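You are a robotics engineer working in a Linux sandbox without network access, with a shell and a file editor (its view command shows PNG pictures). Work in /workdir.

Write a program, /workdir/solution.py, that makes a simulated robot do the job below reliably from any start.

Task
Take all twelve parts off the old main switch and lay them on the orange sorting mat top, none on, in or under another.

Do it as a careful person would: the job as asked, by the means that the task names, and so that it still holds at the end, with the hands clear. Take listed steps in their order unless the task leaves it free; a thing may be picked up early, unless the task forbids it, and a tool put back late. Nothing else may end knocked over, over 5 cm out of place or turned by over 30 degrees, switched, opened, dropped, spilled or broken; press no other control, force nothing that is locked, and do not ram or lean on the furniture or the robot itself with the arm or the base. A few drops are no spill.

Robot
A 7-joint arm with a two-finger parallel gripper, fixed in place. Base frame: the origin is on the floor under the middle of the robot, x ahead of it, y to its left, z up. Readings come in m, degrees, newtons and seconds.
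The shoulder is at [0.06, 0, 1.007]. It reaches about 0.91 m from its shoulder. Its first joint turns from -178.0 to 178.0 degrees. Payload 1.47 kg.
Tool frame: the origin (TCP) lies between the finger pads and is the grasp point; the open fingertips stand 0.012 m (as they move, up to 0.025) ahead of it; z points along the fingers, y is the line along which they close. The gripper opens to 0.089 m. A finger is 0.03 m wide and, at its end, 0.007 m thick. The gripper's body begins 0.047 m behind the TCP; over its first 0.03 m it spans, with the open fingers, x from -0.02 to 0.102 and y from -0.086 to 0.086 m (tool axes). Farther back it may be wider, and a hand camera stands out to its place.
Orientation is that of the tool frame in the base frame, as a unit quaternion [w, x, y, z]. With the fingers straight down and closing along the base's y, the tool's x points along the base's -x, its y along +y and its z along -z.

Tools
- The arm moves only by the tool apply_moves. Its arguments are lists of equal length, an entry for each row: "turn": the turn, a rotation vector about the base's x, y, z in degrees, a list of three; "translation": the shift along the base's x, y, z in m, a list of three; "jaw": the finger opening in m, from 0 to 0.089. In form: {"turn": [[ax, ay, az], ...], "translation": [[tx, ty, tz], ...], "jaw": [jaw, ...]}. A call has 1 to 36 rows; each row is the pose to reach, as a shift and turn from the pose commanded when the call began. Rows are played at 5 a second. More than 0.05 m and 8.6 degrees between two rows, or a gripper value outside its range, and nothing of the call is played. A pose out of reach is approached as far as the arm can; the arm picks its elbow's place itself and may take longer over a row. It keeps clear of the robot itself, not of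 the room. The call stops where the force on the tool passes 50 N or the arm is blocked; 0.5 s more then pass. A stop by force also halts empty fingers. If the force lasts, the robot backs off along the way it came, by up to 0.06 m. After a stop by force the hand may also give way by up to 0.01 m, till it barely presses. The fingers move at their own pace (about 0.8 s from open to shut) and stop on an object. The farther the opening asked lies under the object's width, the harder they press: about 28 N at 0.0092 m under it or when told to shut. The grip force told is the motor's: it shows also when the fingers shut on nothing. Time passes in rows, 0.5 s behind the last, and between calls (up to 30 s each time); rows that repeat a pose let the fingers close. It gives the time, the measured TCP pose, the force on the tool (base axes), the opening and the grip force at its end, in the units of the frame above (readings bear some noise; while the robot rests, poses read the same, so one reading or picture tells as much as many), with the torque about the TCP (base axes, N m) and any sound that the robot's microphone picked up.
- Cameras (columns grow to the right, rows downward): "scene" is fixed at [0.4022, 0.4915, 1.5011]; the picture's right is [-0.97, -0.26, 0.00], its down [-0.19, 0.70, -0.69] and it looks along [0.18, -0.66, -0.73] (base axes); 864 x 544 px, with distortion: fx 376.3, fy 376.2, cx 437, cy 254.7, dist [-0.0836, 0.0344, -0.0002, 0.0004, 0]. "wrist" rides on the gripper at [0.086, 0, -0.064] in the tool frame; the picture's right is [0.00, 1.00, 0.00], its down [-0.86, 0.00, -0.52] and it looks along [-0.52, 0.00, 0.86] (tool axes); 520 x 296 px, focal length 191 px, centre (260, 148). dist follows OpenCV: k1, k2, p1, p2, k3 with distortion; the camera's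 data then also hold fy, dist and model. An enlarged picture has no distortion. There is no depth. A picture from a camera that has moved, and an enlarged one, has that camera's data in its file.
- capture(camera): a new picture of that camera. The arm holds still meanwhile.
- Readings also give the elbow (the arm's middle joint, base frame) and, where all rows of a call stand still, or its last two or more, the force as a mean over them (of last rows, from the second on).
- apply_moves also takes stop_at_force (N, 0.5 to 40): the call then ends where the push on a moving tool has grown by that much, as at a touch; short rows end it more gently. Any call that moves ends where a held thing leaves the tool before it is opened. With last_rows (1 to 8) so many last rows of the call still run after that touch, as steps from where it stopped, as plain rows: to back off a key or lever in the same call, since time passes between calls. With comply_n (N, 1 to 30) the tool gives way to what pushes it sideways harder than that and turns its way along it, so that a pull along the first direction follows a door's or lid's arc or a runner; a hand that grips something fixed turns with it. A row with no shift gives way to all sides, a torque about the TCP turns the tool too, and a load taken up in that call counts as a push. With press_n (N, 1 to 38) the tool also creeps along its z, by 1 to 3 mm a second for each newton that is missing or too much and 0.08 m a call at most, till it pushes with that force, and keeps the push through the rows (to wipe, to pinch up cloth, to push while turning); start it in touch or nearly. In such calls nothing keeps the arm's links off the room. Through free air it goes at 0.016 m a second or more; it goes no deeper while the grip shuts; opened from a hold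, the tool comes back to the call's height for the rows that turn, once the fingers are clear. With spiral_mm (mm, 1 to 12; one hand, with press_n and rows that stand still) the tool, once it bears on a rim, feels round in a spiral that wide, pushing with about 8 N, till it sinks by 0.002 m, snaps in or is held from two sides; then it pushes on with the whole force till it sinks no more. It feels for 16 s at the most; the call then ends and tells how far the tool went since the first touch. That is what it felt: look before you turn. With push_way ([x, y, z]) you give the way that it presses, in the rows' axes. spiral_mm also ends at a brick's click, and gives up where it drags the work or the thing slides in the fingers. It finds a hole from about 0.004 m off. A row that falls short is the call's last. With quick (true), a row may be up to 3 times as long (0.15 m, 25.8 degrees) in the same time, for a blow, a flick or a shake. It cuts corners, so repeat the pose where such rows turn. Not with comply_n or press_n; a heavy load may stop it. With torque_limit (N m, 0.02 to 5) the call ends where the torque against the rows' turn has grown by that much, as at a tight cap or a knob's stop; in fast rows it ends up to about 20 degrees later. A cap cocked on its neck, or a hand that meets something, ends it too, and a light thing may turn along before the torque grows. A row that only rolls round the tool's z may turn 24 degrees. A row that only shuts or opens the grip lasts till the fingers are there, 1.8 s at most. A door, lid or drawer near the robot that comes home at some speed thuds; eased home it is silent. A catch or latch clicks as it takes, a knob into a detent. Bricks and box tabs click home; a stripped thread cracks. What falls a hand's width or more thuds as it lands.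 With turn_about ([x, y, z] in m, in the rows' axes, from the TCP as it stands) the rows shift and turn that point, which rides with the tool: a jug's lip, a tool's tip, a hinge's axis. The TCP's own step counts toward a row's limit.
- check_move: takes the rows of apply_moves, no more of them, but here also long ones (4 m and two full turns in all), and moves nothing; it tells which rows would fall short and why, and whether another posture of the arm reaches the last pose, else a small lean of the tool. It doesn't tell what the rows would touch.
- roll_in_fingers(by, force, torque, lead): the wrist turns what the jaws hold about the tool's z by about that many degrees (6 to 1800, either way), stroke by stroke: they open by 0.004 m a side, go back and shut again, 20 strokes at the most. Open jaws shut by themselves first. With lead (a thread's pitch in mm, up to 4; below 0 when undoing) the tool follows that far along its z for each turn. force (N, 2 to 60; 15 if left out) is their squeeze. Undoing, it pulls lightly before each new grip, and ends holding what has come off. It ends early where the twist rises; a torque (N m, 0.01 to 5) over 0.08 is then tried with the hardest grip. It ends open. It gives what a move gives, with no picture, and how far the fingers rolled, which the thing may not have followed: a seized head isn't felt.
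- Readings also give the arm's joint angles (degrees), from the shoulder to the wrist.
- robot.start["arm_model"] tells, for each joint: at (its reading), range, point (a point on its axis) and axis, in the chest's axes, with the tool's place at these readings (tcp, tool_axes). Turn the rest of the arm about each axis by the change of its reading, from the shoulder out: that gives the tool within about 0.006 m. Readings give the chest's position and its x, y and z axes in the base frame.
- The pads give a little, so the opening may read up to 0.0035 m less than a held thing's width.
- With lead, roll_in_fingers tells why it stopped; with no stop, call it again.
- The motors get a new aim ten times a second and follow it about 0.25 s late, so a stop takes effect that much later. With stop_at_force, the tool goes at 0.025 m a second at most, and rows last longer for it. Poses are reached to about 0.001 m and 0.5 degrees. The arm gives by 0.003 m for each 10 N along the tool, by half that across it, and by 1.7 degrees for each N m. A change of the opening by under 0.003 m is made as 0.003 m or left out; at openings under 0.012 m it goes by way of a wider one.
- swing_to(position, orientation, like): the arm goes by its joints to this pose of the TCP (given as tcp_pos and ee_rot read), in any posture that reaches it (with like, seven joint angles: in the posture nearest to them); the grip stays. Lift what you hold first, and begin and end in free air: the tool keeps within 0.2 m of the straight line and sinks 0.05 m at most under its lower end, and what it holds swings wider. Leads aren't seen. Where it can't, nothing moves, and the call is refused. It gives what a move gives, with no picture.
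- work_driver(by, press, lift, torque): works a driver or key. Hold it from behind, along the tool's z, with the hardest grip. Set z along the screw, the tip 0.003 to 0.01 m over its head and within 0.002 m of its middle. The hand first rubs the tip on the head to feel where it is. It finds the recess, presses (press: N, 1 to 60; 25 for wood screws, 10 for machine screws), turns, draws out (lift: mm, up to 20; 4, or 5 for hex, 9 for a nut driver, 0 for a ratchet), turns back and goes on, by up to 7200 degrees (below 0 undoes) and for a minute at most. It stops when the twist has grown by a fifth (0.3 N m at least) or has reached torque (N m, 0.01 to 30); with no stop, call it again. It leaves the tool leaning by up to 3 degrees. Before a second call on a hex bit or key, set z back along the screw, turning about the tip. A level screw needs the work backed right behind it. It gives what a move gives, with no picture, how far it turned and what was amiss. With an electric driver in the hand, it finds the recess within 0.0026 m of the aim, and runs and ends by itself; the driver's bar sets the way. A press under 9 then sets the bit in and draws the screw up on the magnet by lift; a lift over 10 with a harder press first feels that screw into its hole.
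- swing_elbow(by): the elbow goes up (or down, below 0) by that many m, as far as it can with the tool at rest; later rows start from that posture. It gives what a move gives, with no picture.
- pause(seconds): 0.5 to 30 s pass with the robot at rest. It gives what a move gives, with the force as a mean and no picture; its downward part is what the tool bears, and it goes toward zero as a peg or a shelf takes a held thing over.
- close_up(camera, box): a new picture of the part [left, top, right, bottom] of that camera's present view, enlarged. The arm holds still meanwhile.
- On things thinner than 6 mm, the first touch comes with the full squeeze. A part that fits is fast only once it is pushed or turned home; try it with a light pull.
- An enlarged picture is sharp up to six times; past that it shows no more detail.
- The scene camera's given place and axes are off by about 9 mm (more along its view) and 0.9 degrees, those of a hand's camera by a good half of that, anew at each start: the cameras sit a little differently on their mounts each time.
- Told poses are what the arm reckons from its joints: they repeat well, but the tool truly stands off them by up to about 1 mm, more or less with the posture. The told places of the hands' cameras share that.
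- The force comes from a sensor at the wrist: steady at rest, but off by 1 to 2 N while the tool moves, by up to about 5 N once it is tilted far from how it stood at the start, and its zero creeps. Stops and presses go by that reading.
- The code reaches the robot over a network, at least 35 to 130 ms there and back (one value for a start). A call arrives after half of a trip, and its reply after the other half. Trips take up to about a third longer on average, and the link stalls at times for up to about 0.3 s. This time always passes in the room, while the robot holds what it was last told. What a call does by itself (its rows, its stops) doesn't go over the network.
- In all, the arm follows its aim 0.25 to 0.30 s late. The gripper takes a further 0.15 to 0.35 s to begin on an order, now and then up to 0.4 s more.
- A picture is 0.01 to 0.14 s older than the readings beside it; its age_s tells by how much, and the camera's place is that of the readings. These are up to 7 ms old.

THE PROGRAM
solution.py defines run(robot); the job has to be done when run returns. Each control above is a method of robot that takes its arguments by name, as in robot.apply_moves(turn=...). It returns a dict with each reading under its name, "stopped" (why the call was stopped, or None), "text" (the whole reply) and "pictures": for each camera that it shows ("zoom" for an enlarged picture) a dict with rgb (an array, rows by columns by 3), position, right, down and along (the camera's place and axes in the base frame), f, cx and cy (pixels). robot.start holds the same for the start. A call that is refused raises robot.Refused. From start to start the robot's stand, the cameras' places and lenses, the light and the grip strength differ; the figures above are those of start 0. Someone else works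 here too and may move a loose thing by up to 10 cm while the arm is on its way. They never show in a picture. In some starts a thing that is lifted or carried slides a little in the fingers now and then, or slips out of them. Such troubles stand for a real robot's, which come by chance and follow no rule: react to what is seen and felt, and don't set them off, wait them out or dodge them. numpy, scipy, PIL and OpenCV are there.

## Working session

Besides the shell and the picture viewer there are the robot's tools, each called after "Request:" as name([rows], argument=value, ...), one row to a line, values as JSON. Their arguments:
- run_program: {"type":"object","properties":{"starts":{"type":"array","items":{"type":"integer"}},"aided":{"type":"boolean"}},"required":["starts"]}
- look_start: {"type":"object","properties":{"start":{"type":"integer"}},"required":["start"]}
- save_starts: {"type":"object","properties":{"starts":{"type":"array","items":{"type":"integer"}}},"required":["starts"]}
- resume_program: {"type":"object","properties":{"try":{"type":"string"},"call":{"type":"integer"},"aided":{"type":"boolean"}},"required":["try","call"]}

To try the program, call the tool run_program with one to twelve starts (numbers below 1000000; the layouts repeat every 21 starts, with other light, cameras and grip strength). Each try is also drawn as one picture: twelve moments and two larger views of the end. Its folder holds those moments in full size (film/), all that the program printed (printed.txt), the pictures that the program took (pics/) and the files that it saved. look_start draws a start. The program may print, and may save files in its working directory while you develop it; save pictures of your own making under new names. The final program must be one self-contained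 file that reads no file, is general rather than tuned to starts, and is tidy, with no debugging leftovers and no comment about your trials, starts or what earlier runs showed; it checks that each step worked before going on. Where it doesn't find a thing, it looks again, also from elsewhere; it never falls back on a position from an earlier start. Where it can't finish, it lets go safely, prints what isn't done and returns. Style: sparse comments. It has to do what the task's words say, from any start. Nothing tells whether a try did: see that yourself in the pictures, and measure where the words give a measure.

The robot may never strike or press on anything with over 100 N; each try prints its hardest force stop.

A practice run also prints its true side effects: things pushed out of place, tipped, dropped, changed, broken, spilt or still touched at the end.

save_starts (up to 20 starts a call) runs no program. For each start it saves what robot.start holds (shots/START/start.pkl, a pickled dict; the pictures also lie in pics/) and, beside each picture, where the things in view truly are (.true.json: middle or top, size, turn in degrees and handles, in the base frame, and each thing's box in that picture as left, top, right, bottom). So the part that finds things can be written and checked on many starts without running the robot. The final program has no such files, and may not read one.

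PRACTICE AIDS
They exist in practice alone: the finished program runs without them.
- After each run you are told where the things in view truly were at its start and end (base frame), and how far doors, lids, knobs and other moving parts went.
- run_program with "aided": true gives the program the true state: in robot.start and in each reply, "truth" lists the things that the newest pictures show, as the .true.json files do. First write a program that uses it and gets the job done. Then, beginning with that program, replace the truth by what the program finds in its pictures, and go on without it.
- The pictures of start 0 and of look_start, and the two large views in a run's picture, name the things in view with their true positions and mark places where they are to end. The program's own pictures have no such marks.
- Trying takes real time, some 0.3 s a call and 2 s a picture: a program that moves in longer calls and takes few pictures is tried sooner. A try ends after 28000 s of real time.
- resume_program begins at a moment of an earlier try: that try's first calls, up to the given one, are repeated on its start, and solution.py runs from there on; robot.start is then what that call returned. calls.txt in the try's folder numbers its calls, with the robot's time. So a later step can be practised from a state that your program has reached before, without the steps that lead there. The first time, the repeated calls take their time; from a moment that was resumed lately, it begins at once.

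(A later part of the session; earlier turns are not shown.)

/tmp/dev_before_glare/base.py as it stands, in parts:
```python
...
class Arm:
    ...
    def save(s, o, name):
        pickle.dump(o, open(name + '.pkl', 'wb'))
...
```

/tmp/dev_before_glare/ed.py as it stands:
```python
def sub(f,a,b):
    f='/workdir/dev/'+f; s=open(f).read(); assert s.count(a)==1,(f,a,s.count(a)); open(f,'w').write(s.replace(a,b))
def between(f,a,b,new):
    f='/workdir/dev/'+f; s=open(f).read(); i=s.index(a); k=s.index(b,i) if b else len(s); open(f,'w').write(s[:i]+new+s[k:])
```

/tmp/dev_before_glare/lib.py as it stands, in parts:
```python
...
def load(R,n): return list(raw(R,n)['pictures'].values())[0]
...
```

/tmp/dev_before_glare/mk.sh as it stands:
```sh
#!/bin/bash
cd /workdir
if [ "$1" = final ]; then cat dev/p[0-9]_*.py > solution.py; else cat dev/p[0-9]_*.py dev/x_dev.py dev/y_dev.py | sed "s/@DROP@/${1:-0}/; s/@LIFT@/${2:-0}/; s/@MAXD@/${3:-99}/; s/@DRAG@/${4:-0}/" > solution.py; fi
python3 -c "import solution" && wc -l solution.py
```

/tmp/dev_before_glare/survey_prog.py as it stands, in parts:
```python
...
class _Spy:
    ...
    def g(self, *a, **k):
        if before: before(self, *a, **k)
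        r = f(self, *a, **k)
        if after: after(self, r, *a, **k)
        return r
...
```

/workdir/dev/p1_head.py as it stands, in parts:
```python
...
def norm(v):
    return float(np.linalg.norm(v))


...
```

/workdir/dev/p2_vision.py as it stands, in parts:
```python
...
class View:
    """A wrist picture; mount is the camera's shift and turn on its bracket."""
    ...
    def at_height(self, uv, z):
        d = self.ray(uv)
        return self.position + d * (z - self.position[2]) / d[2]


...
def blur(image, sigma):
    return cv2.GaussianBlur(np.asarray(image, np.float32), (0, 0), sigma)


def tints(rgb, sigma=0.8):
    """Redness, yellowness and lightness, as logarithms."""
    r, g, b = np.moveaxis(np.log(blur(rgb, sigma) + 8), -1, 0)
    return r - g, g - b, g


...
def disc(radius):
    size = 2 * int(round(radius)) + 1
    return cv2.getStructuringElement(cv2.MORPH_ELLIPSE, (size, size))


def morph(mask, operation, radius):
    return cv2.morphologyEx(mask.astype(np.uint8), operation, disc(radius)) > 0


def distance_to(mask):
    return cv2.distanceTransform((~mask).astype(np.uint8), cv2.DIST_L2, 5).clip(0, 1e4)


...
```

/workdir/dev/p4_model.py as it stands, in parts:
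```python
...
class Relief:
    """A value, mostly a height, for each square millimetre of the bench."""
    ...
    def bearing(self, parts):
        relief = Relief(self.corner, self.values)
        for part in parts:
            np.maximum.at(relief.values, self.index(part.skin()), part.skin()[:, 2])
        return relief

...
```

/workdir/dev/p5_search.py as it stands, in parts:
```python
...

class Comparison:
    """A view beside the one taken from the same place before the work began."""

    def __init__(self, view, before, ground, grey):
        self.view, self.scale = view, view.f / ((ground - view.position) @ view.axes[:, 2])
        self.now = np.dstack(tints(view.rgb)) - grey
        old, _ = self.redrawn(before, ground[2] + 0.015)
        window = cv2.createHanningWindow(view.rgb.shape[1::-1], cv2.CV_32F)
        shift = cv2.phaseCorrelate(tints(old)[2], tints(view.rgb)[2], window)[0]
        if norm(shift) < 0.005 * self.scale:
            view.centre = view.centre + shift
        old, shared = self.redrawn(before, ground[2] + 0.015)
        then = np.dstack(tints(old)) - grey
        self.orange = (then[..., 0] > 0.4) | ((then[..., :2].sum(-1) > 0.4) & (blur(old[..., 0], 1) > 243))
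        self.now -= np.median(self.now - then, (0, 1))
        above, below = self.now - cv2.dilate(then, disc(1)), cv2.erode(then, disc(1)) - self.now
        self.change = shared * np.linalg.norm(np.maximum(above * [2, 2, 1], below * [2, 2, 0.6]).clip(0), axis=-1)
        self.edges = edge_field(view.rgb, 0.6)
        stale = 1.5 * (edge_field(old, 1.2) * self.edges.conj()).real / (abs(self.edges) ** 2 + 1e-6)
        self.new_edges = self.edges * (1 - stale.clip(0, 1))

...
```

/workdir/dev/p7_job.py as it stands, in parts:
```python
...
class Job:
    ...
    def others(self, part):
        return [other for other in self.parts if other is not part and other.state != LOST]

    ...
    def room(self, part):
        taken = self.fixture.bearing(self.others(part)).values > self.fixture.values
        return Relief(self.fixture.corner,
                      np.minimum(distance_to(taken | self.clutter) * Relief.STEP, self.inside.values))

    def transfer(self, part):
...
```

View /workdir/dev/t54.png

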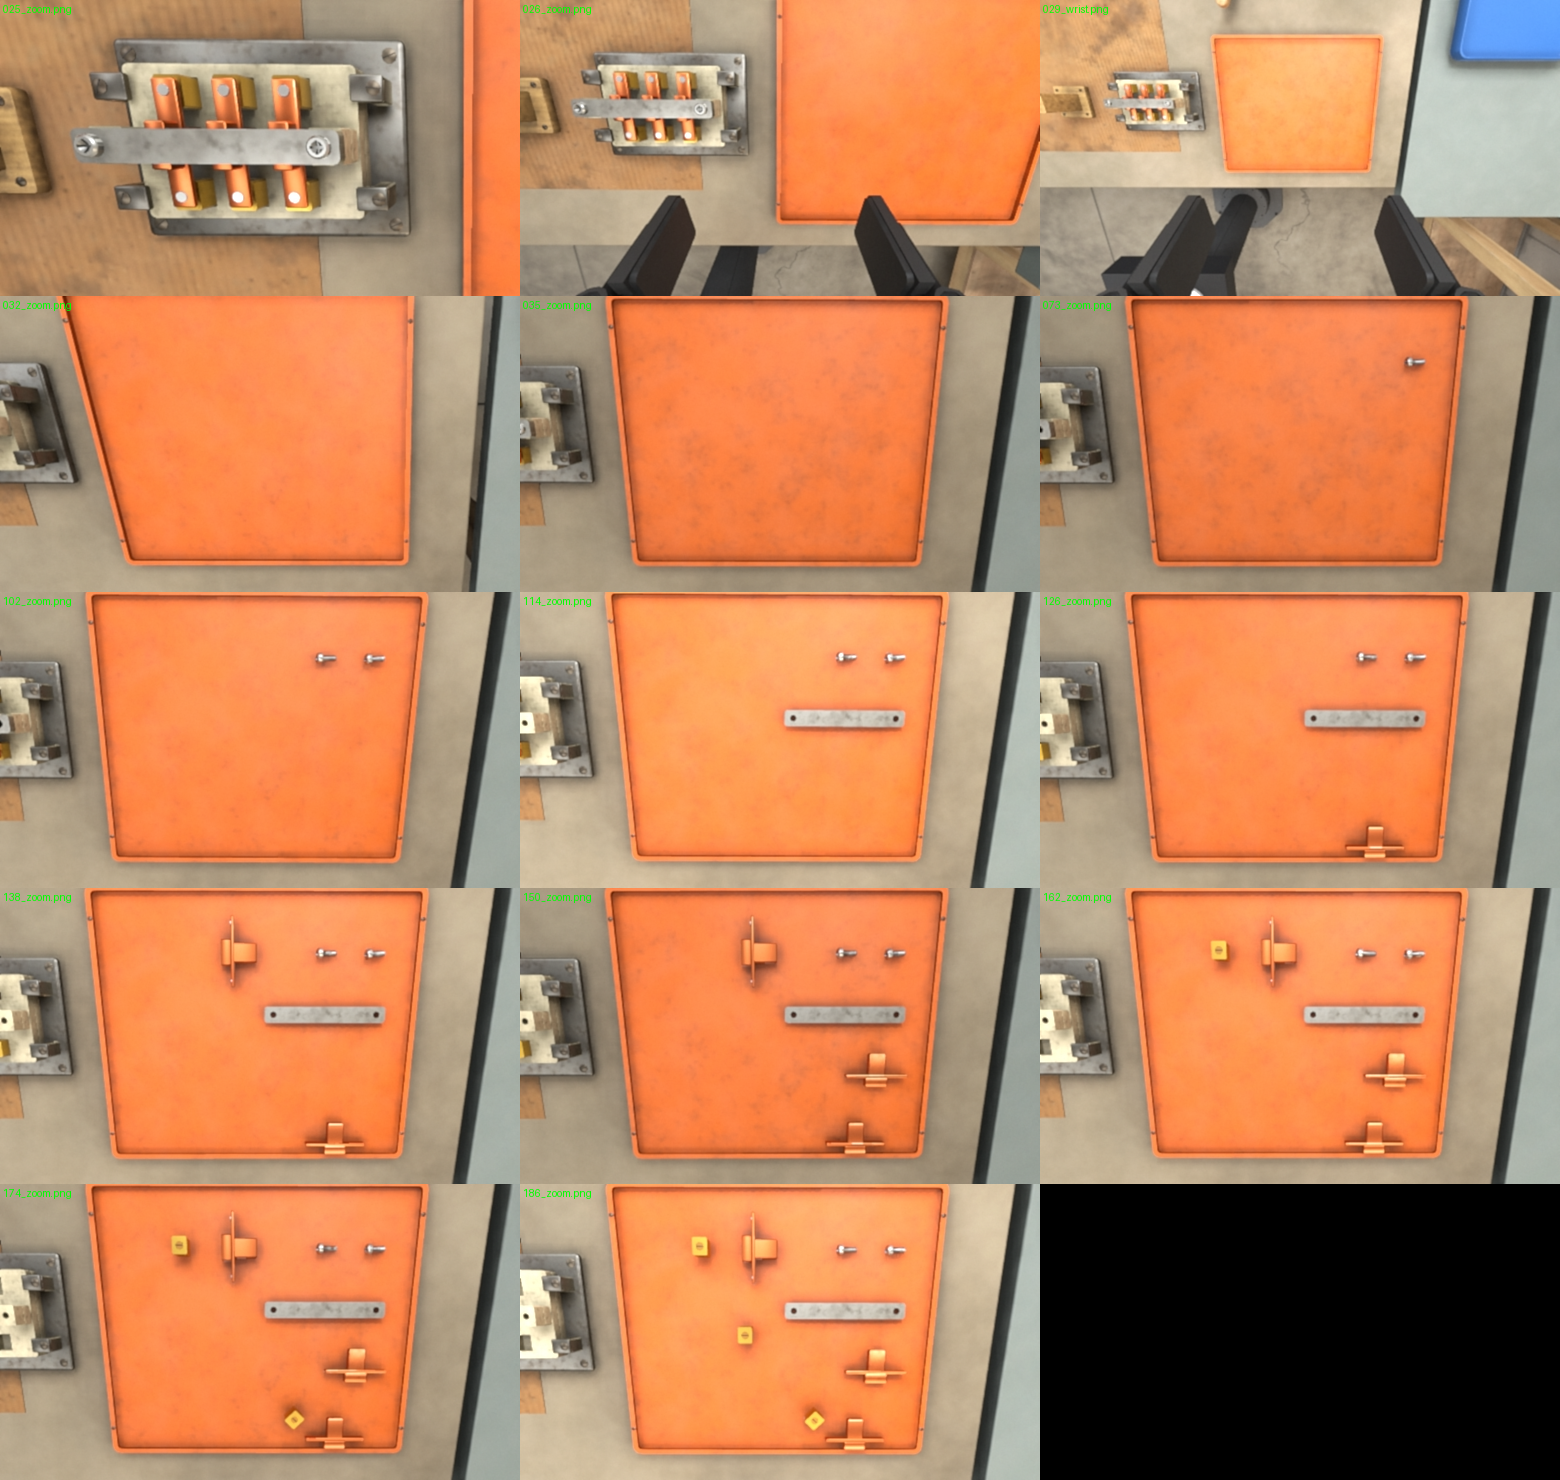

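```bash
cd /workdir && cat dev/ed.py; cat runs/029_start54/pics/186_zoom.json; sed -n 1,60p dev/cases.py; echo -----; cat dev/ev.py; ls dev | tr '\n' ' '
```

```text
def sub(f,a,b):
    f='/workdir/dev/'+f; s=open(f).read(); assert s.count(a)==1,(f,a,s.count(a)); open(f,'w').write(s.replace(a,b))
def between(f,a,b,new):
    f='/workdir/dev/'+f; s=open(f).read(); i=s.index(a); k=s.index(b,i) if b else len(s); open(f,'w').write(s[:i]+new+s[k:])
{"position": [0.6425, -0.335, 1.1748], "right": [-0.002, -1.0, 0.0001], "down": [-0.9648, 0.0019, 0.2629], "along": [-0.2629, 0.0005, -0.9648], "f": 379.6, "cx": 260.0, "cy": 223.4, "age_s": 0.046}# builds a list of distinct search cases with an honest prior state
from lib import *
import sys
def kind(t): return t['name'].split()[-1]
def case(f):
    j,st=rebuild(f)
    for k in range(sum(len(s[2]) for s in j.stations)): j.arm.look()
    T=[]
    for t in j.truth[::-1]:
        if kind(t) in('screw','strap','bridge','terminal') and not any(kind(u)==kind(t) and norm(np.subtract(u['centre'],t['centre']))<0.004 for u in T): T.append(t)
    states=[]
    for p in j.parts:
        m=[t for t in T if kind(t)==p.shape.name and norm(t['centre']-p.p)<(0.003 if p.state==SEATED else 0.007)+0.003*('start8' in f)]
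        if p.state in(SEATED,LAID) and m: T.remove(m[0]); states.append(p.state)
        elif p.state==SEATED: states.append(SEATED)
        else: states.append(LOST)
    for name in('screw','strap','bridge','terminal'):
        if sum(kind(t)==name for t in T)>sum(s==LOST and p.shape.name==name for s,p in zip(states,j.parts)): return None
    return f,states,T
if __name__=='__main__':
    out=[];seen=set()
    for f in sorted(sum([glob.glob('runs/%s/look*.pkl'%a) for a in sys.argv[1:]],[]),key=lambda f:(os.path.dirname(f),int(os.path.basename(f)[4:-4]))):
        try: c=case(f)
        except IndexError: continue
        if c is None: print('skip',f); continue
        key=(os.path.dirname(f),tuple(sorted((kind(t),*np.round(np.array(t['centre'])/0.004)) for t in c[2])))
        if key in seen: continue
        seen.add(key); out.append(c)
        print(len(out)-1,f[5:-4],[SEATS[k][0].name[:3] for k,s in enumerate(c[1]) if s==LOST],[(kind(t)[:3],t['centre'][2],t['tilt']) for t in c[2]])
    pickle.dump(out,open('dev/cases.pkl','wb'))
-----
from lib import *
import sys
from multiprocessing import Pool
cv2.setNumThreads(1)
def kind(t): return t['name'].split()[-1]
C=pickle.load(open(os.environ.get('CASES','dev/cases.pkl'),'rb'))
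def setup(i):
    f,states,T=C[i]; j,st=rebuild(f)
    for p,s in zip(j.parts,states):
        p.state=s
        p.left_seat=s!=SEATED
        if s==LOST: p.p,p.R=p.seat
    return j,[p for p in j.parts if p.state==LOST],T,np.array([0,0,-0.0035*('start8' in f)])
def one(i):
    j,lost,T,off=setup(i); t0=time.time(); j.look_around(); out='%2d %2.0fs'%(i,time.time()-t0); T=list(T); bad=0
    for p in lost:
        if p.state==LOST: continue
        t=min([t for t in T if kind(t)==p.shape.name],key=lambda t:norm(t['centre']-p.p),default=None)
        e=norm(t['centre']+off-p.p) if t else 1
        if e<0.015: T.remove(t)
        bad+=e>0.004
        if os.environ.get('G') and p.state==LOOSE:
            rl=j.fixture.bearing(j.others(p)); p.failures=0; t1=time.time(); g=plan_grip(p,rl,0,j.random)
            out+=' [grip %s %.0fs]'%(g and 'w%.0f o%.0f lean%.0f'%(g[2]*1e3,g[3]*1e3,np.degrees(np.arccos(min(1,-g[1][2,2])))),time.time()-t1)
            if g is None:
                try: t1=time.time(); d=plan_drag(p,rl,0,j.random); out+=' [drag %s %.0fs]'%((d[2]*1e3).round(),time.time()-t1)
                except Trouble: out+=' [no drag]'
        out+=' | %s %.2f '%(p.shape.name[:3],getattr(p,'fit',0))+('%.0fmm%s %d/%d'%(e*1e3,'!'*(e>0.004),np.degrees(np.arccos(np.clip(p.R[2,2],-1,1))),t['tilt']) if e<0.015 else 'FALSE')
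    if os.environ.get('PH') and not T and not bad:
        out+='  phantoms '+' '.join('%s %.2f'%(sh.name[:3],j.best_find(Part(sh,np.zeros(3),np.eye(3)),j.cs)[2]) for sh in (SCREW,BRIDGE,TERMINAL))
    return out+''.join(' | MISS '+kind(t)[:3] for t in T),bad+len(T)
if __name__=='__main__':
    r=Pool(2).map(one,[int(a) for a in sys.argv[1:]] or range(len(C)),1)
    print('\n'.join(x[0] for x in r if x[1] or not os.environ.get('Q'))); print('bad',sum(x[1] for x in r))
base.py cal1.npy cases.pkl cases.py cases13.pkl cases_old.pkl dbg.py e1.py ed.py ends_028.png ev.py final_v1.py lg.sh lib.py light.py mc.py measure.py mk.sh mont.py p1_head.py p2_vision.py p3_arm.py p4_model.py p5_search.py p6_plan.py p7_job.py ph.py pics.py show.py sol_v1.py sum.py sum.sh survey_prog.py sv.py t1.py t2.py t3.py t39.py t4.py t40.py t41.py t42.py t43.py t44.py t45.py t46.py t47.py t48.py t49.py t5.py t50.py t54.png t6.py t7.py t8.py t9.py vis0.py vw.py x_dev.py y_dev.py 
```

```bash
cd /workdir && python3 - <<'E'
from PIL import Image
import numpy as np
for n in ('035','073','102','114','126','138','150','162','174','186'):
    a=np.array(Image.open(f'runs/029_start54/pics/{n}_zoom.png').convert('RGB')).astype(float)
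    m=a[150:240,130:200].reshape(-1,3); t=a[270:290,150:400].reshape(-1,3); g=a[150:250,500:518].reshape(-1,3)
    print(n,'mat',m.mean(0).round(1),'clip',(m[:,0]>250).mean().round(2),'table',t.mean(0).round(1),'grey',g.mean(0).round(1))
E
```

```text
035 mat [245.7 125.8  66.8] clip 0.13 table [155.5 136.2 112.5] grey [148.9 156.6 148.8]
073 mat [240.  122.7  65. ] clip 0.0 table [151.9 133.5 110.3] grey [145.5 153.1 145.4]
102 mat [254.7 136.9  73.3] clip 0.99 table [169.  147.8 122.1] grey [161.6 169.9 161.5]
114 mat [254.7 155.   83.8] clip 1.0 table [189.2 168.7 140.6] grey [182.3 191.6 182.2]
126 mat [254.7 140.   75.5] clip 1.0 table [172.  151.5 125.7] grey [163.4 171.8 163.3]
138 mat [254.7 142.4  76.6] clip 1.0 table [174.9 152.6 126. ] grey [167.4 176.  167.3]
150 mat [253.  131.4  70.5] clip 0.84 table [161.7 142.  117.4] grey [153.6 161.5 153.5]
162 mat [254.7 146.5  79. ] clip 1.0 table [179.4 158.7 131.9] grey [171.7 180.4 171.6]
174 mat [254.7 137.1  73.6] clip 0.99 table [167.5 149.4 124.4] grey [160.5 168.7 160.5]
186 mat [254.7 155.2  84.1] clip 1.0 table [190.5 168.3 139.8] grey [182.4 191.7 182.3]
```

```bash
cd /workdir && cat dev/lib.py; cat > dev/t60.py <<'E'
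# share of the picture flagged as changed, for every mat check of the given runs
import sys,glob,json,os,importlib
sys.path[:0]=['/workdir','/workdir/dev']
S=importlib.import_module(os.environ.get('M','solution'))
import numpy as np,cv2
from PIL import Image
def pic(f):
    d=json.load(open(f[:-3]+'json')); d={k:np.array(v) if isinstance(v,list) else v for k,v in d.items()}
    d['rgb']=np.array(Image.open(f).convert('RGB')); return d
ims=[]
for run in sorted(sum([glob.glob('runs/'+a) for a in sys.argv[1:]],[])):
    P=[pic(f) for f in sorted(glob.glob(run+'/pics/*zoom.png'))]
    if len(P)<13: continue
    ref=P[11]; out=[]
    for p in P[12:]:
        if np.linalg.norm(p['position']-ref['position'])>0.01: continue
        v=S.View(p,np.zeros(6)); g=v.at_height((260,148),0.75)
        c=S.Comparison(v,S.View(ref,np.zeros(6)),g,np.zeros(3,np.float32))
        ch=S.morph(c.change>0.2,cv2.MORPH_OPEN,1); out.append('%2.0f/%2.0f'%(100*ch[:,100:420].mean(),100*(c.change[:,100:420]>0.09).mean()))
        ims.append(np.uint8((c.change*500).clip(0,255)))
    print(run[5:],' '.join(out[:14]))
ims=ims[:9]; Image.fromarray(np.vstack([np.hstack(ims[i:i+3]) for i in (0,3,6)])).save('dev/t60.png')
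E
M=final_v1 python3 dev/t60.py 028_* '028_*' '029_*'; M=final_v1 python3 dev/t60.py 029_start54
```

```text
import pickle,glob,time,os
for f in sorted(glob.glob('/workdir/dev/p[0-9]_*.py')): exec(compile(open(f).read(),f,'exec'))
def raw(R,n): return pickle.load(open(f'{R}/{n}.pkl','rb'))
def load(R,n): return list(raw(R,n)['pictures'].values())[0]
def truth(R,n): return {t['name']:t for t in raw(R,n)['truth']}
def sheet(ims,cols,out='/workdir/m.png',sc=1):
    ims=[np.clip(i if i.ndim==3 else np.dstack([i]*3),0,255).astype(np.uint8) for i in ims]
    if sc!=1: ims=[cv2.resize(i,None,fx=sc,fy=sc,interpolation=cv2.INTER_AREA if sc<1 else cv2.INTER_CUBIC) for i in ims]
    h=max(i.shape[0] for i in ims);w=max(i.shape[1] for i in ims)
    W=np.zeros((h*((len(ims)+cols-1)//cols),w*cols,3),np.uint8)
    for k,i in enumerate(ims): W[h*(k//cols):h*(k//cols)+i.shape[0],w*(k%cols):w*(k%cols)+i.shape[1]]=i
    cv2.imwrite(out,W[...,::-1])
np.set_printoptions(precision=4,suppress=True,linewidth=200)
class FR: start=pickle.load(open('/workdir/shots/3/start.pkl','rb'))
def rebuild(f):
    R=os.path.dirname(f); b=raw(R,'base'); st=pickle.load(open(f,'rb'))
    j=Job(FR); j.switch=Frame(*b['switch']); j.mat=Frame(*b['mat']); j.arm.mount=b['mount']; j.stations=b['stations']; j.map_bench([View(b['survey'],b['mount']),View(b.get('again',b['survey']),b['mount'])])
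    for p,s in zip(j.parts,st['parts']): p.p,p.R,p.state,p.failures=s
    fs=[g for g in sorted(glob.glob(R+'/c[0-9]*.pkl'),key=lambda g:int(os.path.basename(g)[1:-4])) if int(os.path.basename(g)[1:-4])>st['n']]
    j.truth=[]
    def look(*a):
        o=pickle.load(open(fs.pop(0),'rb')); j.truth+=[t for t in o.get('truth',[]) if t not in j.truth]; return View(o['pictures']['zoom'],j.arm.mount)
    cmp,nt=j.compare,j.note
    def compare(s): j.cs=cmp(s); return j.cs
    def note(part,p,R,fit): nt(part,p,R,fit); part.fit=fit
    j.compare,j.note,j.straighten=compare,note,lambda:None
    j.arm.look=look; j.travel=lambda *a,**k:None
    return j,st
def outline_on(im,view,part,col,sc,off):
    m=np.zeros(im.shape[:2],np.uint8)
    for *size,z in part.shape.pieces:
        pts=part.shape.skin[(abs(part.shape.skin-z*UP)<=np.array(size)/2+1e-6).all(1)]
        cv2.fillConvexPoly(m,cv2.convexHull(((view.project(part.p+pts@part.R.T)-off+0.5)*sc).astype(np.int32)),1)
    cv2.drawContours(im,cv2.findContours(m,cv2.RETR_EXTERNAL,cv2.CHAIN_APPROX_NONE)[0],-1,col,1)
def crop(view,img,centre,half,px,part=None):
    uv=view.project(centre); h=half*view.f/((centre-view.position)@view.axes[:,2]); sc=px/(2*h); off=uv-h
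    im=cv2.warpAffine(np.clip(img,0,255).astype(np.uint8),np.array([[sc,0,(0.5-off[0])*sc],[0,sc,(0.5-off[1])*sc]]),(px,px))
    if part: outline_on(im,view,part,(0,255,0),sc,off)
    return im
def heat(e): return np.dstack([255*np.maximum(e,0),0*e+30,255*np.maximum(-e,0)])
028_start40  0/ 2  1/ 2  4/ 6  5/ 9  6/11  7/14  8/15  8/16  8/17  9/18  9/19 10/20 10/20
028_start40  0/ 2  1/ 2  4/ 6  5/ 9  6/11  7/14  8/15  8/16  8/17  9/18  9/19 10/20 10/20
028_start41  0/ 2  1/ 3  4/ 6  5/ 8  6/11  7/14  8/15  9/17  9/19 10/20 10/21 10/23 11/23
028_start41  0/ 2  1/ 3  4/ 6  5/ 8  6/11  7/14  8/15  9/17  9/19 10/20 10/21 10/23 11/23
028_start42  0/ 1  1/ 1  2/ 3  3/ 4  5/ 7  6/10  7/12  8/13  8/14  8/14  8/15  9/16  9/17 10/18
028_start42  0/ 1  1/ 1  2/ 3  3/ 4  5/ 7  6/10  7/12  8/13  8/14  8/14  8/15  9/16  9/17 10/18
028_start43  0/ 1  1/ 1  4/ 6  5/ 8  7/11  8/13  8/14  9/16  9/17  9/18 10/19 10/20 10/20
028_start43  0/ 1  1/ 1  4/ 6  5/ 8  7/11  8/13  8/14  9/16  9/17  9/18 10/19 10/20 10/20
028_start44  0/ 1  1/ 2  3/ 6  3/ 5  5/ 8  6/10  6/11  7/12  7/14  7/14  8/14  9/17  9/18 10/18
028_start44  0/ 1  1/ 2  3/ 6  3/ 5  5/ 8  6/10  6/11  7/12  7/14  7/14  8/14  9/17  9/18 10/18
028_start45  0/ 1  1/ 1  3/ 5  3/ 5  4/ 7  6/10  7/11  7/12  7/13  8/14 10/17 10/19 10/19 11/19
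028_start45  0/ 1  1/ 1  3/ 5  3/ 5  4/ 7  6/10  7/11  7/12  7/13  8/14 10/17 10/19 10/19 11/19
028_start46  0/ 2  1/ 2  3/ 5  4/ 7  5/ 9  6/12  8/14  9/16  9/19  9/17 10/18 10/23 11/21 11/22
028_start46  0/ 2  1/ 2  3/ 5  4/ 7  5/ 9  6/12  8/14  9/16  9/19  9/17 10/18 10/23 11/21 11/22
028_start47  0/ 4  1/ 3  4/ 7  5/10  7/13  9/15  9/17 10/18 10/19 11/21 11/21 12/22 12/23
028_start47  0/ 4  1/ 3  4/ 7  5/10  7/13  9/15  9/17 10/18 10/19 11/21 11/21 12/22 12/23
028_start48  0/ 1  1/ 2  4/ 6  6/ 9  7/11  8/14  9/15  9/16  9/17 10/19 10/20 10/21 11/21
028_start48  0/ 1  1/ 2  4/ 6  6/ 9  7/11  8/14  9/15  9/16  9/17 10/19 10/20 10/21 11/21
028_start49  0/ 3  1/ 3  3/ 6  5/ 9  6/12  7/15  7/15  8/16  8/17  8/18  9/18  9/20  9/20
028_start49  0/ 3  1/ 3  3/ 6  5/ 9  6/12  7/15  7/15  8/16  8/17  8/18  9/18  9/20  9/20
028_start50  0/ 1  1/ 1  4/ 6  4/ 7  5/10  7/12  7/13  7/14  8/15  8/17  8/18  9/19  9/19
028_start50  0/ 1  1/ 1  4/ 6  4/ 7  5/10  7/12  7/13  7/14  8/15  8/17  8/18  9/19  9/19
028_start51  0/ 1  1/ 1  4/ 6  5/ 7  6/10  8/13  8/14  8/14  9/15  9/16 10/17 10/19 10/18
028_start51  0/ 1  1/ 1  4/ 6  5/ 7  6/10  8/13  8/14  8/14  9/15  9/16 10/17 10/19 10/18
029_start317  0/58  1/58 21/61  6/62  8/15 12/55 13/60 17/63 13/24 29/64 29/64 20/64 19/64
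029_start52  0/ 1  1/ 1  3/ 5  5/ 7  7/10  9/13  9/14  9/15 10/16 10/17 11/18 11/19 11/20
029_start53  0/ 1  1/ 1  4/ 5  6/ 8  7/10  8/13  8/14  9/15  9/16 10/17 10/18 11/19 11/20
029_start54  0/ 1  1/38 50/83  5/52  8/63  8/12 32/70  9/40 55/76
029_start55  0/ 2  1/ 2  4/ 6  5/ 9  6/11  7/14  8/15  9/23  9/17  9/18 10/19 10/20 10/20
029_start56  0/ 1  0/ 1  3/24  5/ 7  7/23  8/13  8/15  9/15  9/16  9/17 10/18 11/19 10/19
029_start57  0/ 1  1/ 1  4/ 7  6/ 9  7/13  9/16 10/46 11/19 12/21 12/23 13/25 14/26 14/30
029_start58  0/ 1  1/ 2  4/ 5  4/ 8  6/11  8/13  9/14  9/15 10/17 10/18 11/19 11/21 11/21
029_start59  0/ 1  1/ 1  3/ 5  5/ 9  7/11  8/14  9/15  9/17 10/19 10/20 11/23 12/24 12/24
029_start60  0/ 1  1/ 1  3/ 5  5/ 7  7/10  8/13  9/14  9/15 10/16 10/18 11/19 11/20 11/20
029_start642  0/ 2  1/ 3  4/ 8  5/ 9  6/12  7/14  8/15  8/16  8/17  9/18  9/19 10/21 10/21
029_start905  0/ 1  1/ 1  4/ 6  5/ 8  6/11  7/50  8/15  8/16  9/18 10/20 10/21 11/23 11/23
029_start54  0/ 1  1/38 50/83  5/52  8/63  8/12 32/70  9/40 55/76
```

View /workdir/dev/t60.png

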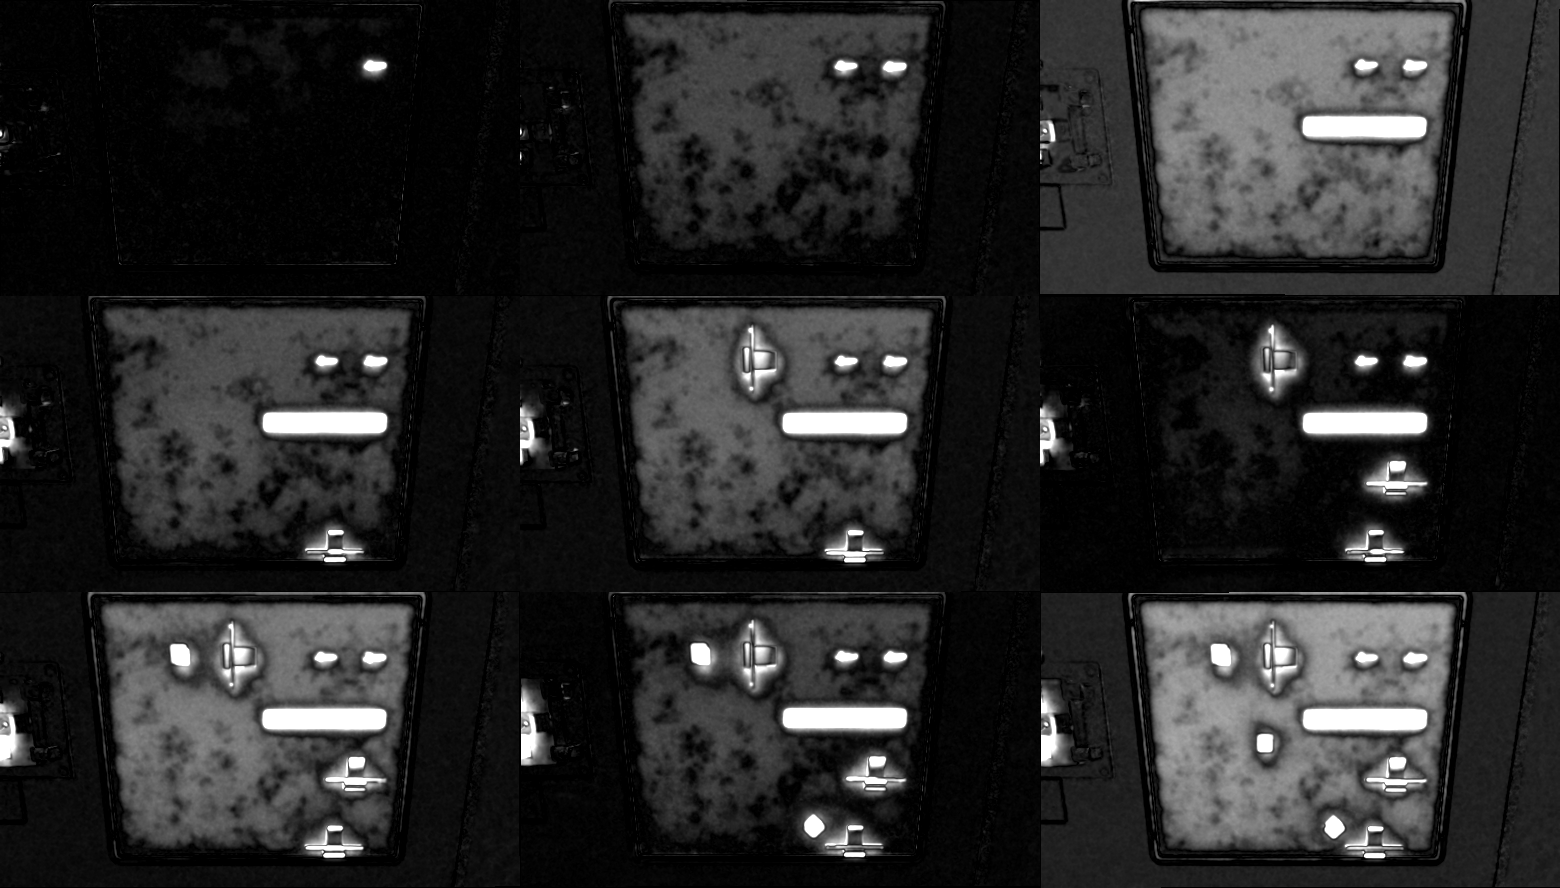

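```bash
cd /workdir && python3 - <<'E'
import sys; sys.path.insert(0,'dev')
from ed import sub, between
sub('p5_search.py','''class Comparison:
''','''def exposure_gain(rgb, old):
    """For each colour, the factor that brings a picture to the exposure of an older one."""
    now, then = blur(rgb, 1).reshape(-1, 3).T + 1, blur(old, 1).reshape(-1, 3).T + 1
    return np.float32([np.median(np.append((b / a)[np.maximum(a, b) < 240], 1)) for a, b in zip(now, then)])


class Comparison:
''')
sub('p5_search.py','''        self.now = np.dstack(tints(view.rgb)) - grey
        old, _''','''        old, _''')
between('p5_search.py','''        then = np.dstack(tints(old)) - grey
''','''        self.change =''','''        red, yellow, _ = np.moveaxis(np.dstack(tints(old)) - grey, -1, 0)
        self.orange = (red > 0.4) | ((red + yellow > 0.4) & (blur(old[..., 0], 1) > 243))
        gain = exposure_gain(view.rgb, old)
        self.now = np.dstack(tints(view.rgb * gain)) - grey
        # What is overexposed in one picture is cut off in the other too.
        now, then = (np.dstack(tints(np.minimum(rgb, 255 * np.minimum(gain, 1)))) for rgb in (view.rgb * gain, old))
        above, below = now - cv2.dilate(then, disc(1)), cv2.erode(then, disc(1)) - now
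''')
sub('p7_job.py','''        taken = self.fixture.bearing(self.others(part)).values > self.fixture.values
        return Relief(self.fixture.corner,
                      np.minimum(distance_to(taken | self.clutter) * Relief.STEP, self.inside.values))
''','''        """The free distance around each place on the mat; it counts less where the mat merely looks changed."""
        taken = self.fixture.bearing(self.others(part)).values > self.fixture.values
        free = np.minimum(distance_to(taken) * Relief.STEP, self.inside.values)
        return Relief(self.fixture.corner, np.minimum(free, 0.3 * free + distance_to(self.clutter) * Relief.STEP))
''')
E
dev/mk.sh final; python3 dev/t60.py '028_start4[0-7]' '029_*'; python3 dev/t60.py 029_start317
```

```text
1272 solution.py
028_start40  0/ 1  1/ 2  4/ 6  5/ 9  6/11  7/14  8/15  8/16  8/17  9/19  9/20 10/21 10/20
028_start41  0/ 1  1/ 2  4/ 6  5/ 8  6/11  7/13  8/15  9/17  9/19 10/20 10/21 11/22 11/22
028_start42  0/ 1  1/ 1  2/ 3  3/ 4  5/ 7  6/10  7/12  8/13  8/14  8/14  8/15  9/16  9/17 10/19
028_start43  0/ 1  1/ 1  4/ 6  5/ 8  7/11  8/13  8/14  9/16  9/17  9/18 10/19 10/21 10/21
028_start44  0/ 1  1/ 2  3/ 6  3/ 5  5/ 8  6/10  6/12  7/12  7/14  7/14  8/14  9/17  9/18 10/19
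028_start45  0/ 1  1/ 1  3/ 5  3/ 5  4/ 7  6/10  7/11  7/12  8/13  8/15 10/18 10/19 11/19 11/20
028_start46  0/ 1  1/ 2  3/ 5  4/ 6  5/ 9  7/12  8/15  9/16  9/18  9/17 10/18 11/21 11/21 11/22
028_start47  0/ 6  1/ 3  4/ 7  5/10  7/13  9/15  9/17 10/18 11/20 11/21 11/21 12/23 12/23
029_start317  0/ 1  1/ 2  4/ 7  6/10  8/13 11/18 11/19 12/21 13/23 14/26 15/27 15/29 15/29
029_start52  0/ 1  1/ 1  3/ 5  5/ 7  7/10  9/14  9/14  9/15 10/16 10/17 11/18 11/20 12/21
029_start53  0/ 1  1/ 1  4/ 5  6/ 8  7/11  8/13  8/14  9/15  9/17 10/18 10/20 11/20 11/21
029_start54  0/ 1  1/ 1  5/ 7  5/ 8  8/12  8/13 12/18 10/18 14/21
029_start55  0/ 2  1/ 2  4/ 6  5/ 9  6/12  7/14  9/16 10/19  9/17  9/18 11/23 11/22 11/22
029_start56  0/ 1  0/ 1  3/ 5  5/ 7  7/11  8/13  8/15  9/15  9/16  9/17 10/20 11/22 11/19
029_start57  0/ 1  1/ 1  4/ 7  6/10  7/12  9/16 14/20 11/19 12/21 12/23 13/25 16/29 17/31
029_start58  0/ 1  1/ 2  4/ 6  4/ 8  6/11  8/13  9/14  9/15 10/17 10/19 11/20 11/21 11/21
029_start59  0/ 1  1/ 2  3/ 5  5/ 9  7/12  8/14  9/15  9/17 10/19 10/20 11/23 12/26 12/24
029_start60  0/ 1  1/ 1  3/ 5  5/ 7  7/10  9/13  9/14  9/15 10/16 10/18 11/19 11/20 11/20
029_start642  0/ 2  1/ 3  4/ 8  5/10  6/12  7/15  8/15  8/17  9/18  9/19  9/20 10/22 10/22
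029_start905  0/ 1  1/ 1  4/ 6  5/ 8  6/11 10/16  8/15  8/16  9/18 10/20 10/21 11/23 11/23
029_start317  0/ 1  1/ 2  4/ 7  6/10  8/13 11/18 11/19 12/21 13/23 14/26 15/27 15/29 15/29
```

View /workdir/dev/t60.png

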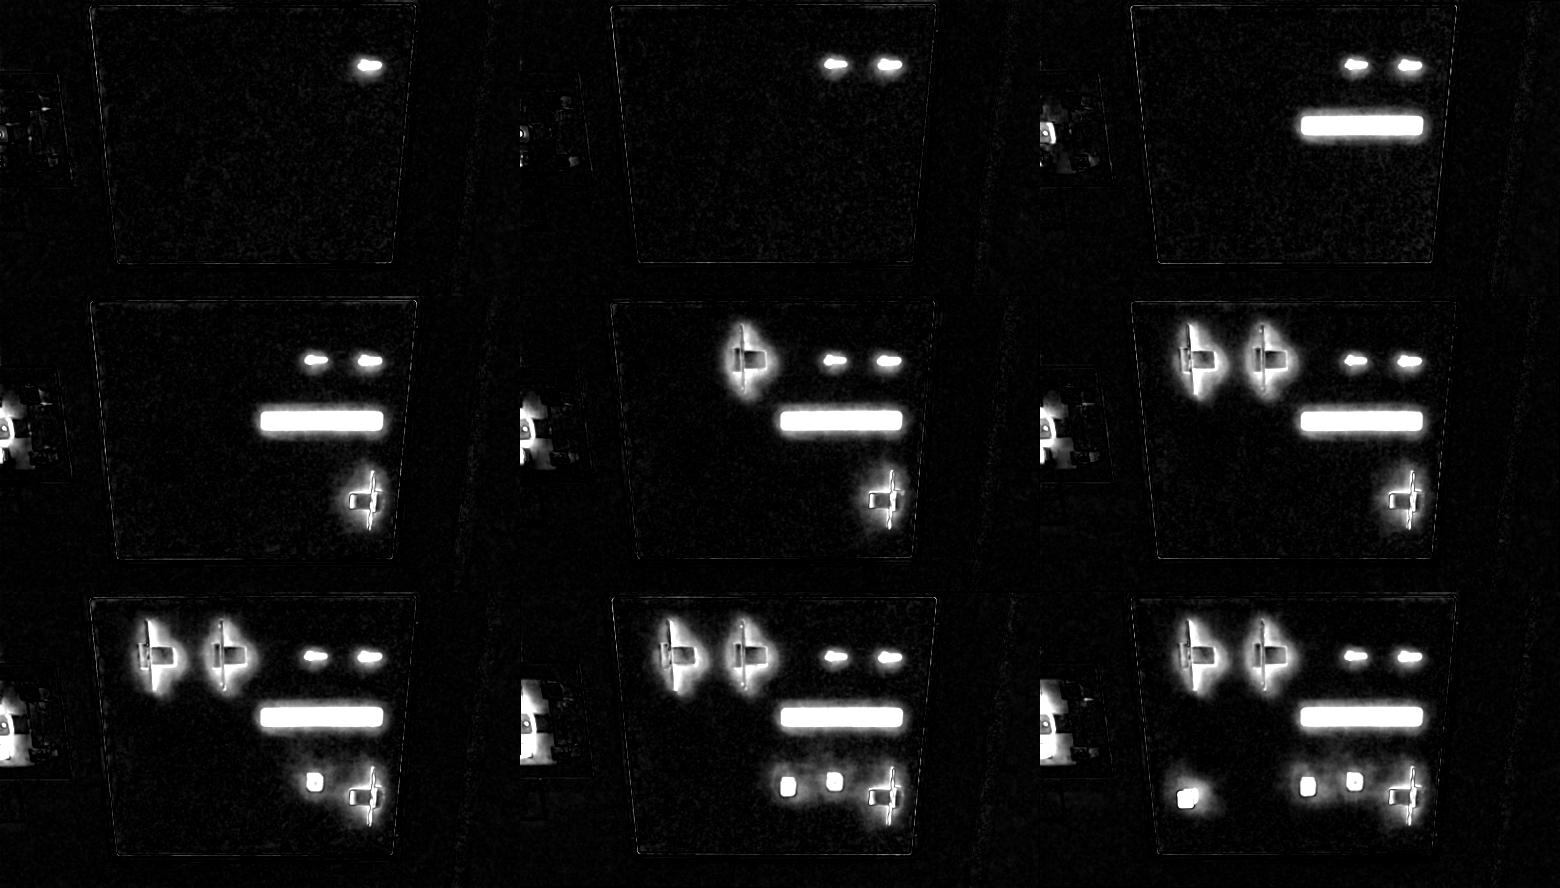

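```bash
cd /workdir && export OMP_NUM_THREADS=1 && sed -i "s#^for f in sorted(glob.glob('/workdir/dev/p\[0-9\]_\*.py')): exec#for f in sorted(glob.glob(os.environ.get('SRC','/workdir/dev/p[0-9]_*.py'))): exec#" dev/lib.py && head -2 dev/lib.py && cp solution.py dev/final_v2.py && cp dev/cases.pkl dev/cases_prev.pkl && python3 dev/cases.py '019*' '02[0-7]*' | tail -3
(SRC=/workdir/dev/final_v2.py python3 dev/ev.py > dev/ev_v2.txt 2>&1; SRC=/workdir/dev/final_v1.py python3 dev/ev.py > dev/ev_v1.txt 2>&1; tail -qn1 dev/ev_v1.txt dev/ev_v2.txt)
```

```text
import pickle,glob,time,os
for f in sorted(glob.glob(os.environ.get('SRC','/workdir/dev/p[0-9]_*.py'))): exec(compile(open(f).read(),f,'exec'))
67 027_start39/look107 ['scr'] [('scr', 0.754, 79)]
68 027_start39/look139 ['scr'] [('scr', 0.758, 79)]
69 027_start39/look192 ['bri'] [('bri', 0.786, 87)]
Still running in the background as job /tmp/bash_jobs.1000/a39143d90995 (pid 8565).
```

```bash
cd /workdir && paste -d'#' <(cut -c1-2,7-70 dev/ev_v1.txt | awk '{printf "%-62s\n",$0}') <(cut -c7-70 dev/ev_v2.txt)
```

```text
 0 | bri 0.52 2mm 1/0                                         # | bri 0.52 2mm 1/0
 1 | str 0.54 1mm 178/0                                       # | str 0.54 1mm 1/0
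 2 | bri 0.34 2mm 86/87                                       # | bri 0.34 2mm 86/87
 3 | scr 0.36 1mm 62/60                                       # | scr 0.36 2mm 58/60
 4 | ter 0.60 2mm 117/62                                      # | ter 0.60 2mm 63/62
 5 | scr 0.30 1mm 78/79                                       # | scr 0.30 1mm 79/79
 6 | scr 0.38 2mm 80/79 | scr 0.28 1mm 79/79                  # | scr 0.38 2mm 80/79 | scr 0.28 1mm 79/79
 7 | scr 0.28 2mm 79/79 | bri 0.38 1mm 0/0                    # | scr 0.28 1mm 79/79 | bri 0.38 1mm 0/0
 8 | scr 0.28 2mm 80/79                                       # | scr 0.28 2mm 78/79
 9 | scr 0.28 2mm 77/79                                       # | scr 0.28 1mm 79/79
10 | scr 0.28 2mm 80/79                                       # | scr 0.28 1mm 79/79
11 | scr 0.27 2mm 77/79                                       # | scr 0.28 2mm 77/79
12 | str 0.55 1mm 1/0                                         # | str 0.55 1mm 179/0
13 | MISS scr                                                 # | MISS scr
14 | MISS scr                                                 # | MISS scr
15 | str 0.62 1mm 179/0                                       # | str 0.63 2mm 179/0
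16 | ter 0.55 2mm 1/0                                         # | ter 0.55 2mm 179/0
17 | ter 0.53 2mm 179/0                                       # | ter 0.54 2mm 177/0
18 | scr 0.30 1mm 79/79                                       # | scr 0.30 1mm 79/79
19 | ter 0.56 1mm 4/0                                         # | ter 0.56 1mm 175/0
20 | str 0.61 2mm 1/0                                         # | str 0.61 2mm 177/0
21 | bri 0.50 1mm 2/0                                         # | bri 0.50 1mm 1/0
22 | bri 0.45 1mm 1/0                                         # | bri 0.46 1mm 0/0
23 | bri 0.37 1mm 86/87                                       # | bri 0.37 1mm 85/87
24 | str 0.57 2mm 177/0                                       # | str 0.57 2mm 178/0
25 | ter 0.55 1mm 3/0                                         # | ter 0.55 1mm 4/0
26 | ter 0.53 1mm 177/0                                       # | ter 0.53 1mm 1/0
27 | scr 0.39 1mm 1/0                                         # | scr 0.40 1mm 1/0
28 | scr 0.30 1mm 78/79                                       # | scr 0.30 1mm 79/79
29 | bri 0.53 1mm 87/88                                       # | bri 0.53 1mm 87/88
30 | bri 0.55 1mm 86/88 | bri 0.50 2mm 66/65                  # | bri 0.55 1mm 87/88 | bri 0.50 2mm 66/65
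31 | bri 0.51 1mm 67/65                                       # | bri 0.51 1mm 67/65
32 | bri 0.50 1mm 66/65 | ter 0.60 1mm 90/90                  # | bri 0.50 1mm 65/65 | ter 0.60 1mm 90/90
33 | bri 0.52 1mm 69/67 | ter 0.65 1mm 90/90                  # | bri 0.52 1mm 68/67 | ter 0.65 1mm 89/90
34 | str 0.54 2mm 1/0                                         # | str 0.54 2mm 1/0
35 | str 0.52 3mm 1/0                                         # | str 0.52 2mm 1/0
36 | ter 0.44 3mm 10/15                                       # | ter 0.43 3mm 10/15
37 | ter 0.60 3mm 89/90                                       # | ter 0.60 3mm 90/90
38 | bri 0.29 2mm 3/0                                         # | bri 0.30 3mm 3/0
39 | bri 0.29 2mm 3/0 | ter 0.50 2mm 0/0                      # | bri 0.29 2mm 3/0 | ter 0.50 2mm 0/0
40 | bri 0.44 2mm 85/87                                       # | bri 0.44 2mm 85/87
41 | bri 0.46 3mm 88/87 | ter 0.31 2mm 176/0                  # | bri 0.46 3mm 89/87 | ter 0.31 2mm 177/0
42 | scr 0.32 1mm 79/79                                       # | scr 0.32 1mm 79/79
43 | scr 0.39 1mm 80/79                                       # | scr 0.39 1mm 80/79
44 | bri 0.52 1mm 0/0                                         # | bri 0.52 1mm 0/0
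45 | bri 0.40 1mm 85/87                                       # | bri 0.40 1mm 85/87
46 | scr 0.39 1mm 0/0                                         # | scr 0.39 1mm 0/0
47 | scr 0.34 1mm 80/79                                       # | scr 0.34 1mm 81/79
48 | bri 0.38 1mm 86/87                                       # | bri 0.38 1mm 87/87
49 | ter 0.53 1mm 109/68                                      # | ter 0.53 1mm 108/68
50 | ter 0.64 1mm 90/90                                       # | ter 0.64 1mm 89/90
51 | MISS scr                                                 # | MISS scr
52 | bri 0.57 1mm 87/87                                       # | bri 0.57 1mm 88/87
53 | bri 0.57 1mm 89/87                                       # | bri 0.57 1mm 91/87
54 | ter 0.49 2mm 167/16                                      # | ter 0.49 2mm 168/16
55 | ter 0.66 2mm 89/90                                       # | ter 0.66 2mm 89/90
56 | bri 0.48 1mm 1/0                                         # | bri 0.48 1mm 1/0
57 | ter 0.53 1mm 0/0                                         # | ter 0.53 1mm 0/0
58 | ter 0.56 1mm 0/0                                         # | ter 0.56 1mm 0/0
59 | ter 0.50 1mm 177/0                                       # | ter 0.52 1mm 2/0
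60 | bri 0.41 1mm 86/87                                       # | bri 0.41 1mm 86/87
61 | bri 0.54 1mm 63/64                                       # | bri 0.54 1mm 65/64
62 | bri 0.53 1mm 55/55                                       # | bri 0.52 1mm 56/55
63 | ter 0.54 1mm 90/90                                       # | ter 0.54 1mm 90/90
64 | ter 0.59 1mm 89/90                                       # | ter 0.59 1mm 89/90
65 | ter 0.51 2mm 89/90                                       # | ter 0.51 1mm 89/90
66 | scr 0.45 3mm 1/0                                         # | scr 0.45 3mm 1/0
67 | scr 0.32 3mm 78/79                                       # | scr 0.32 3mm 78/79
68 | scr 0.32 2mm 79/79                                       # | scr 0.32 3mm 78/79
69 | bri 0.43 2mm 85/87                                       # | bri 0.43 2mm 86/87
ba                                                            #
```

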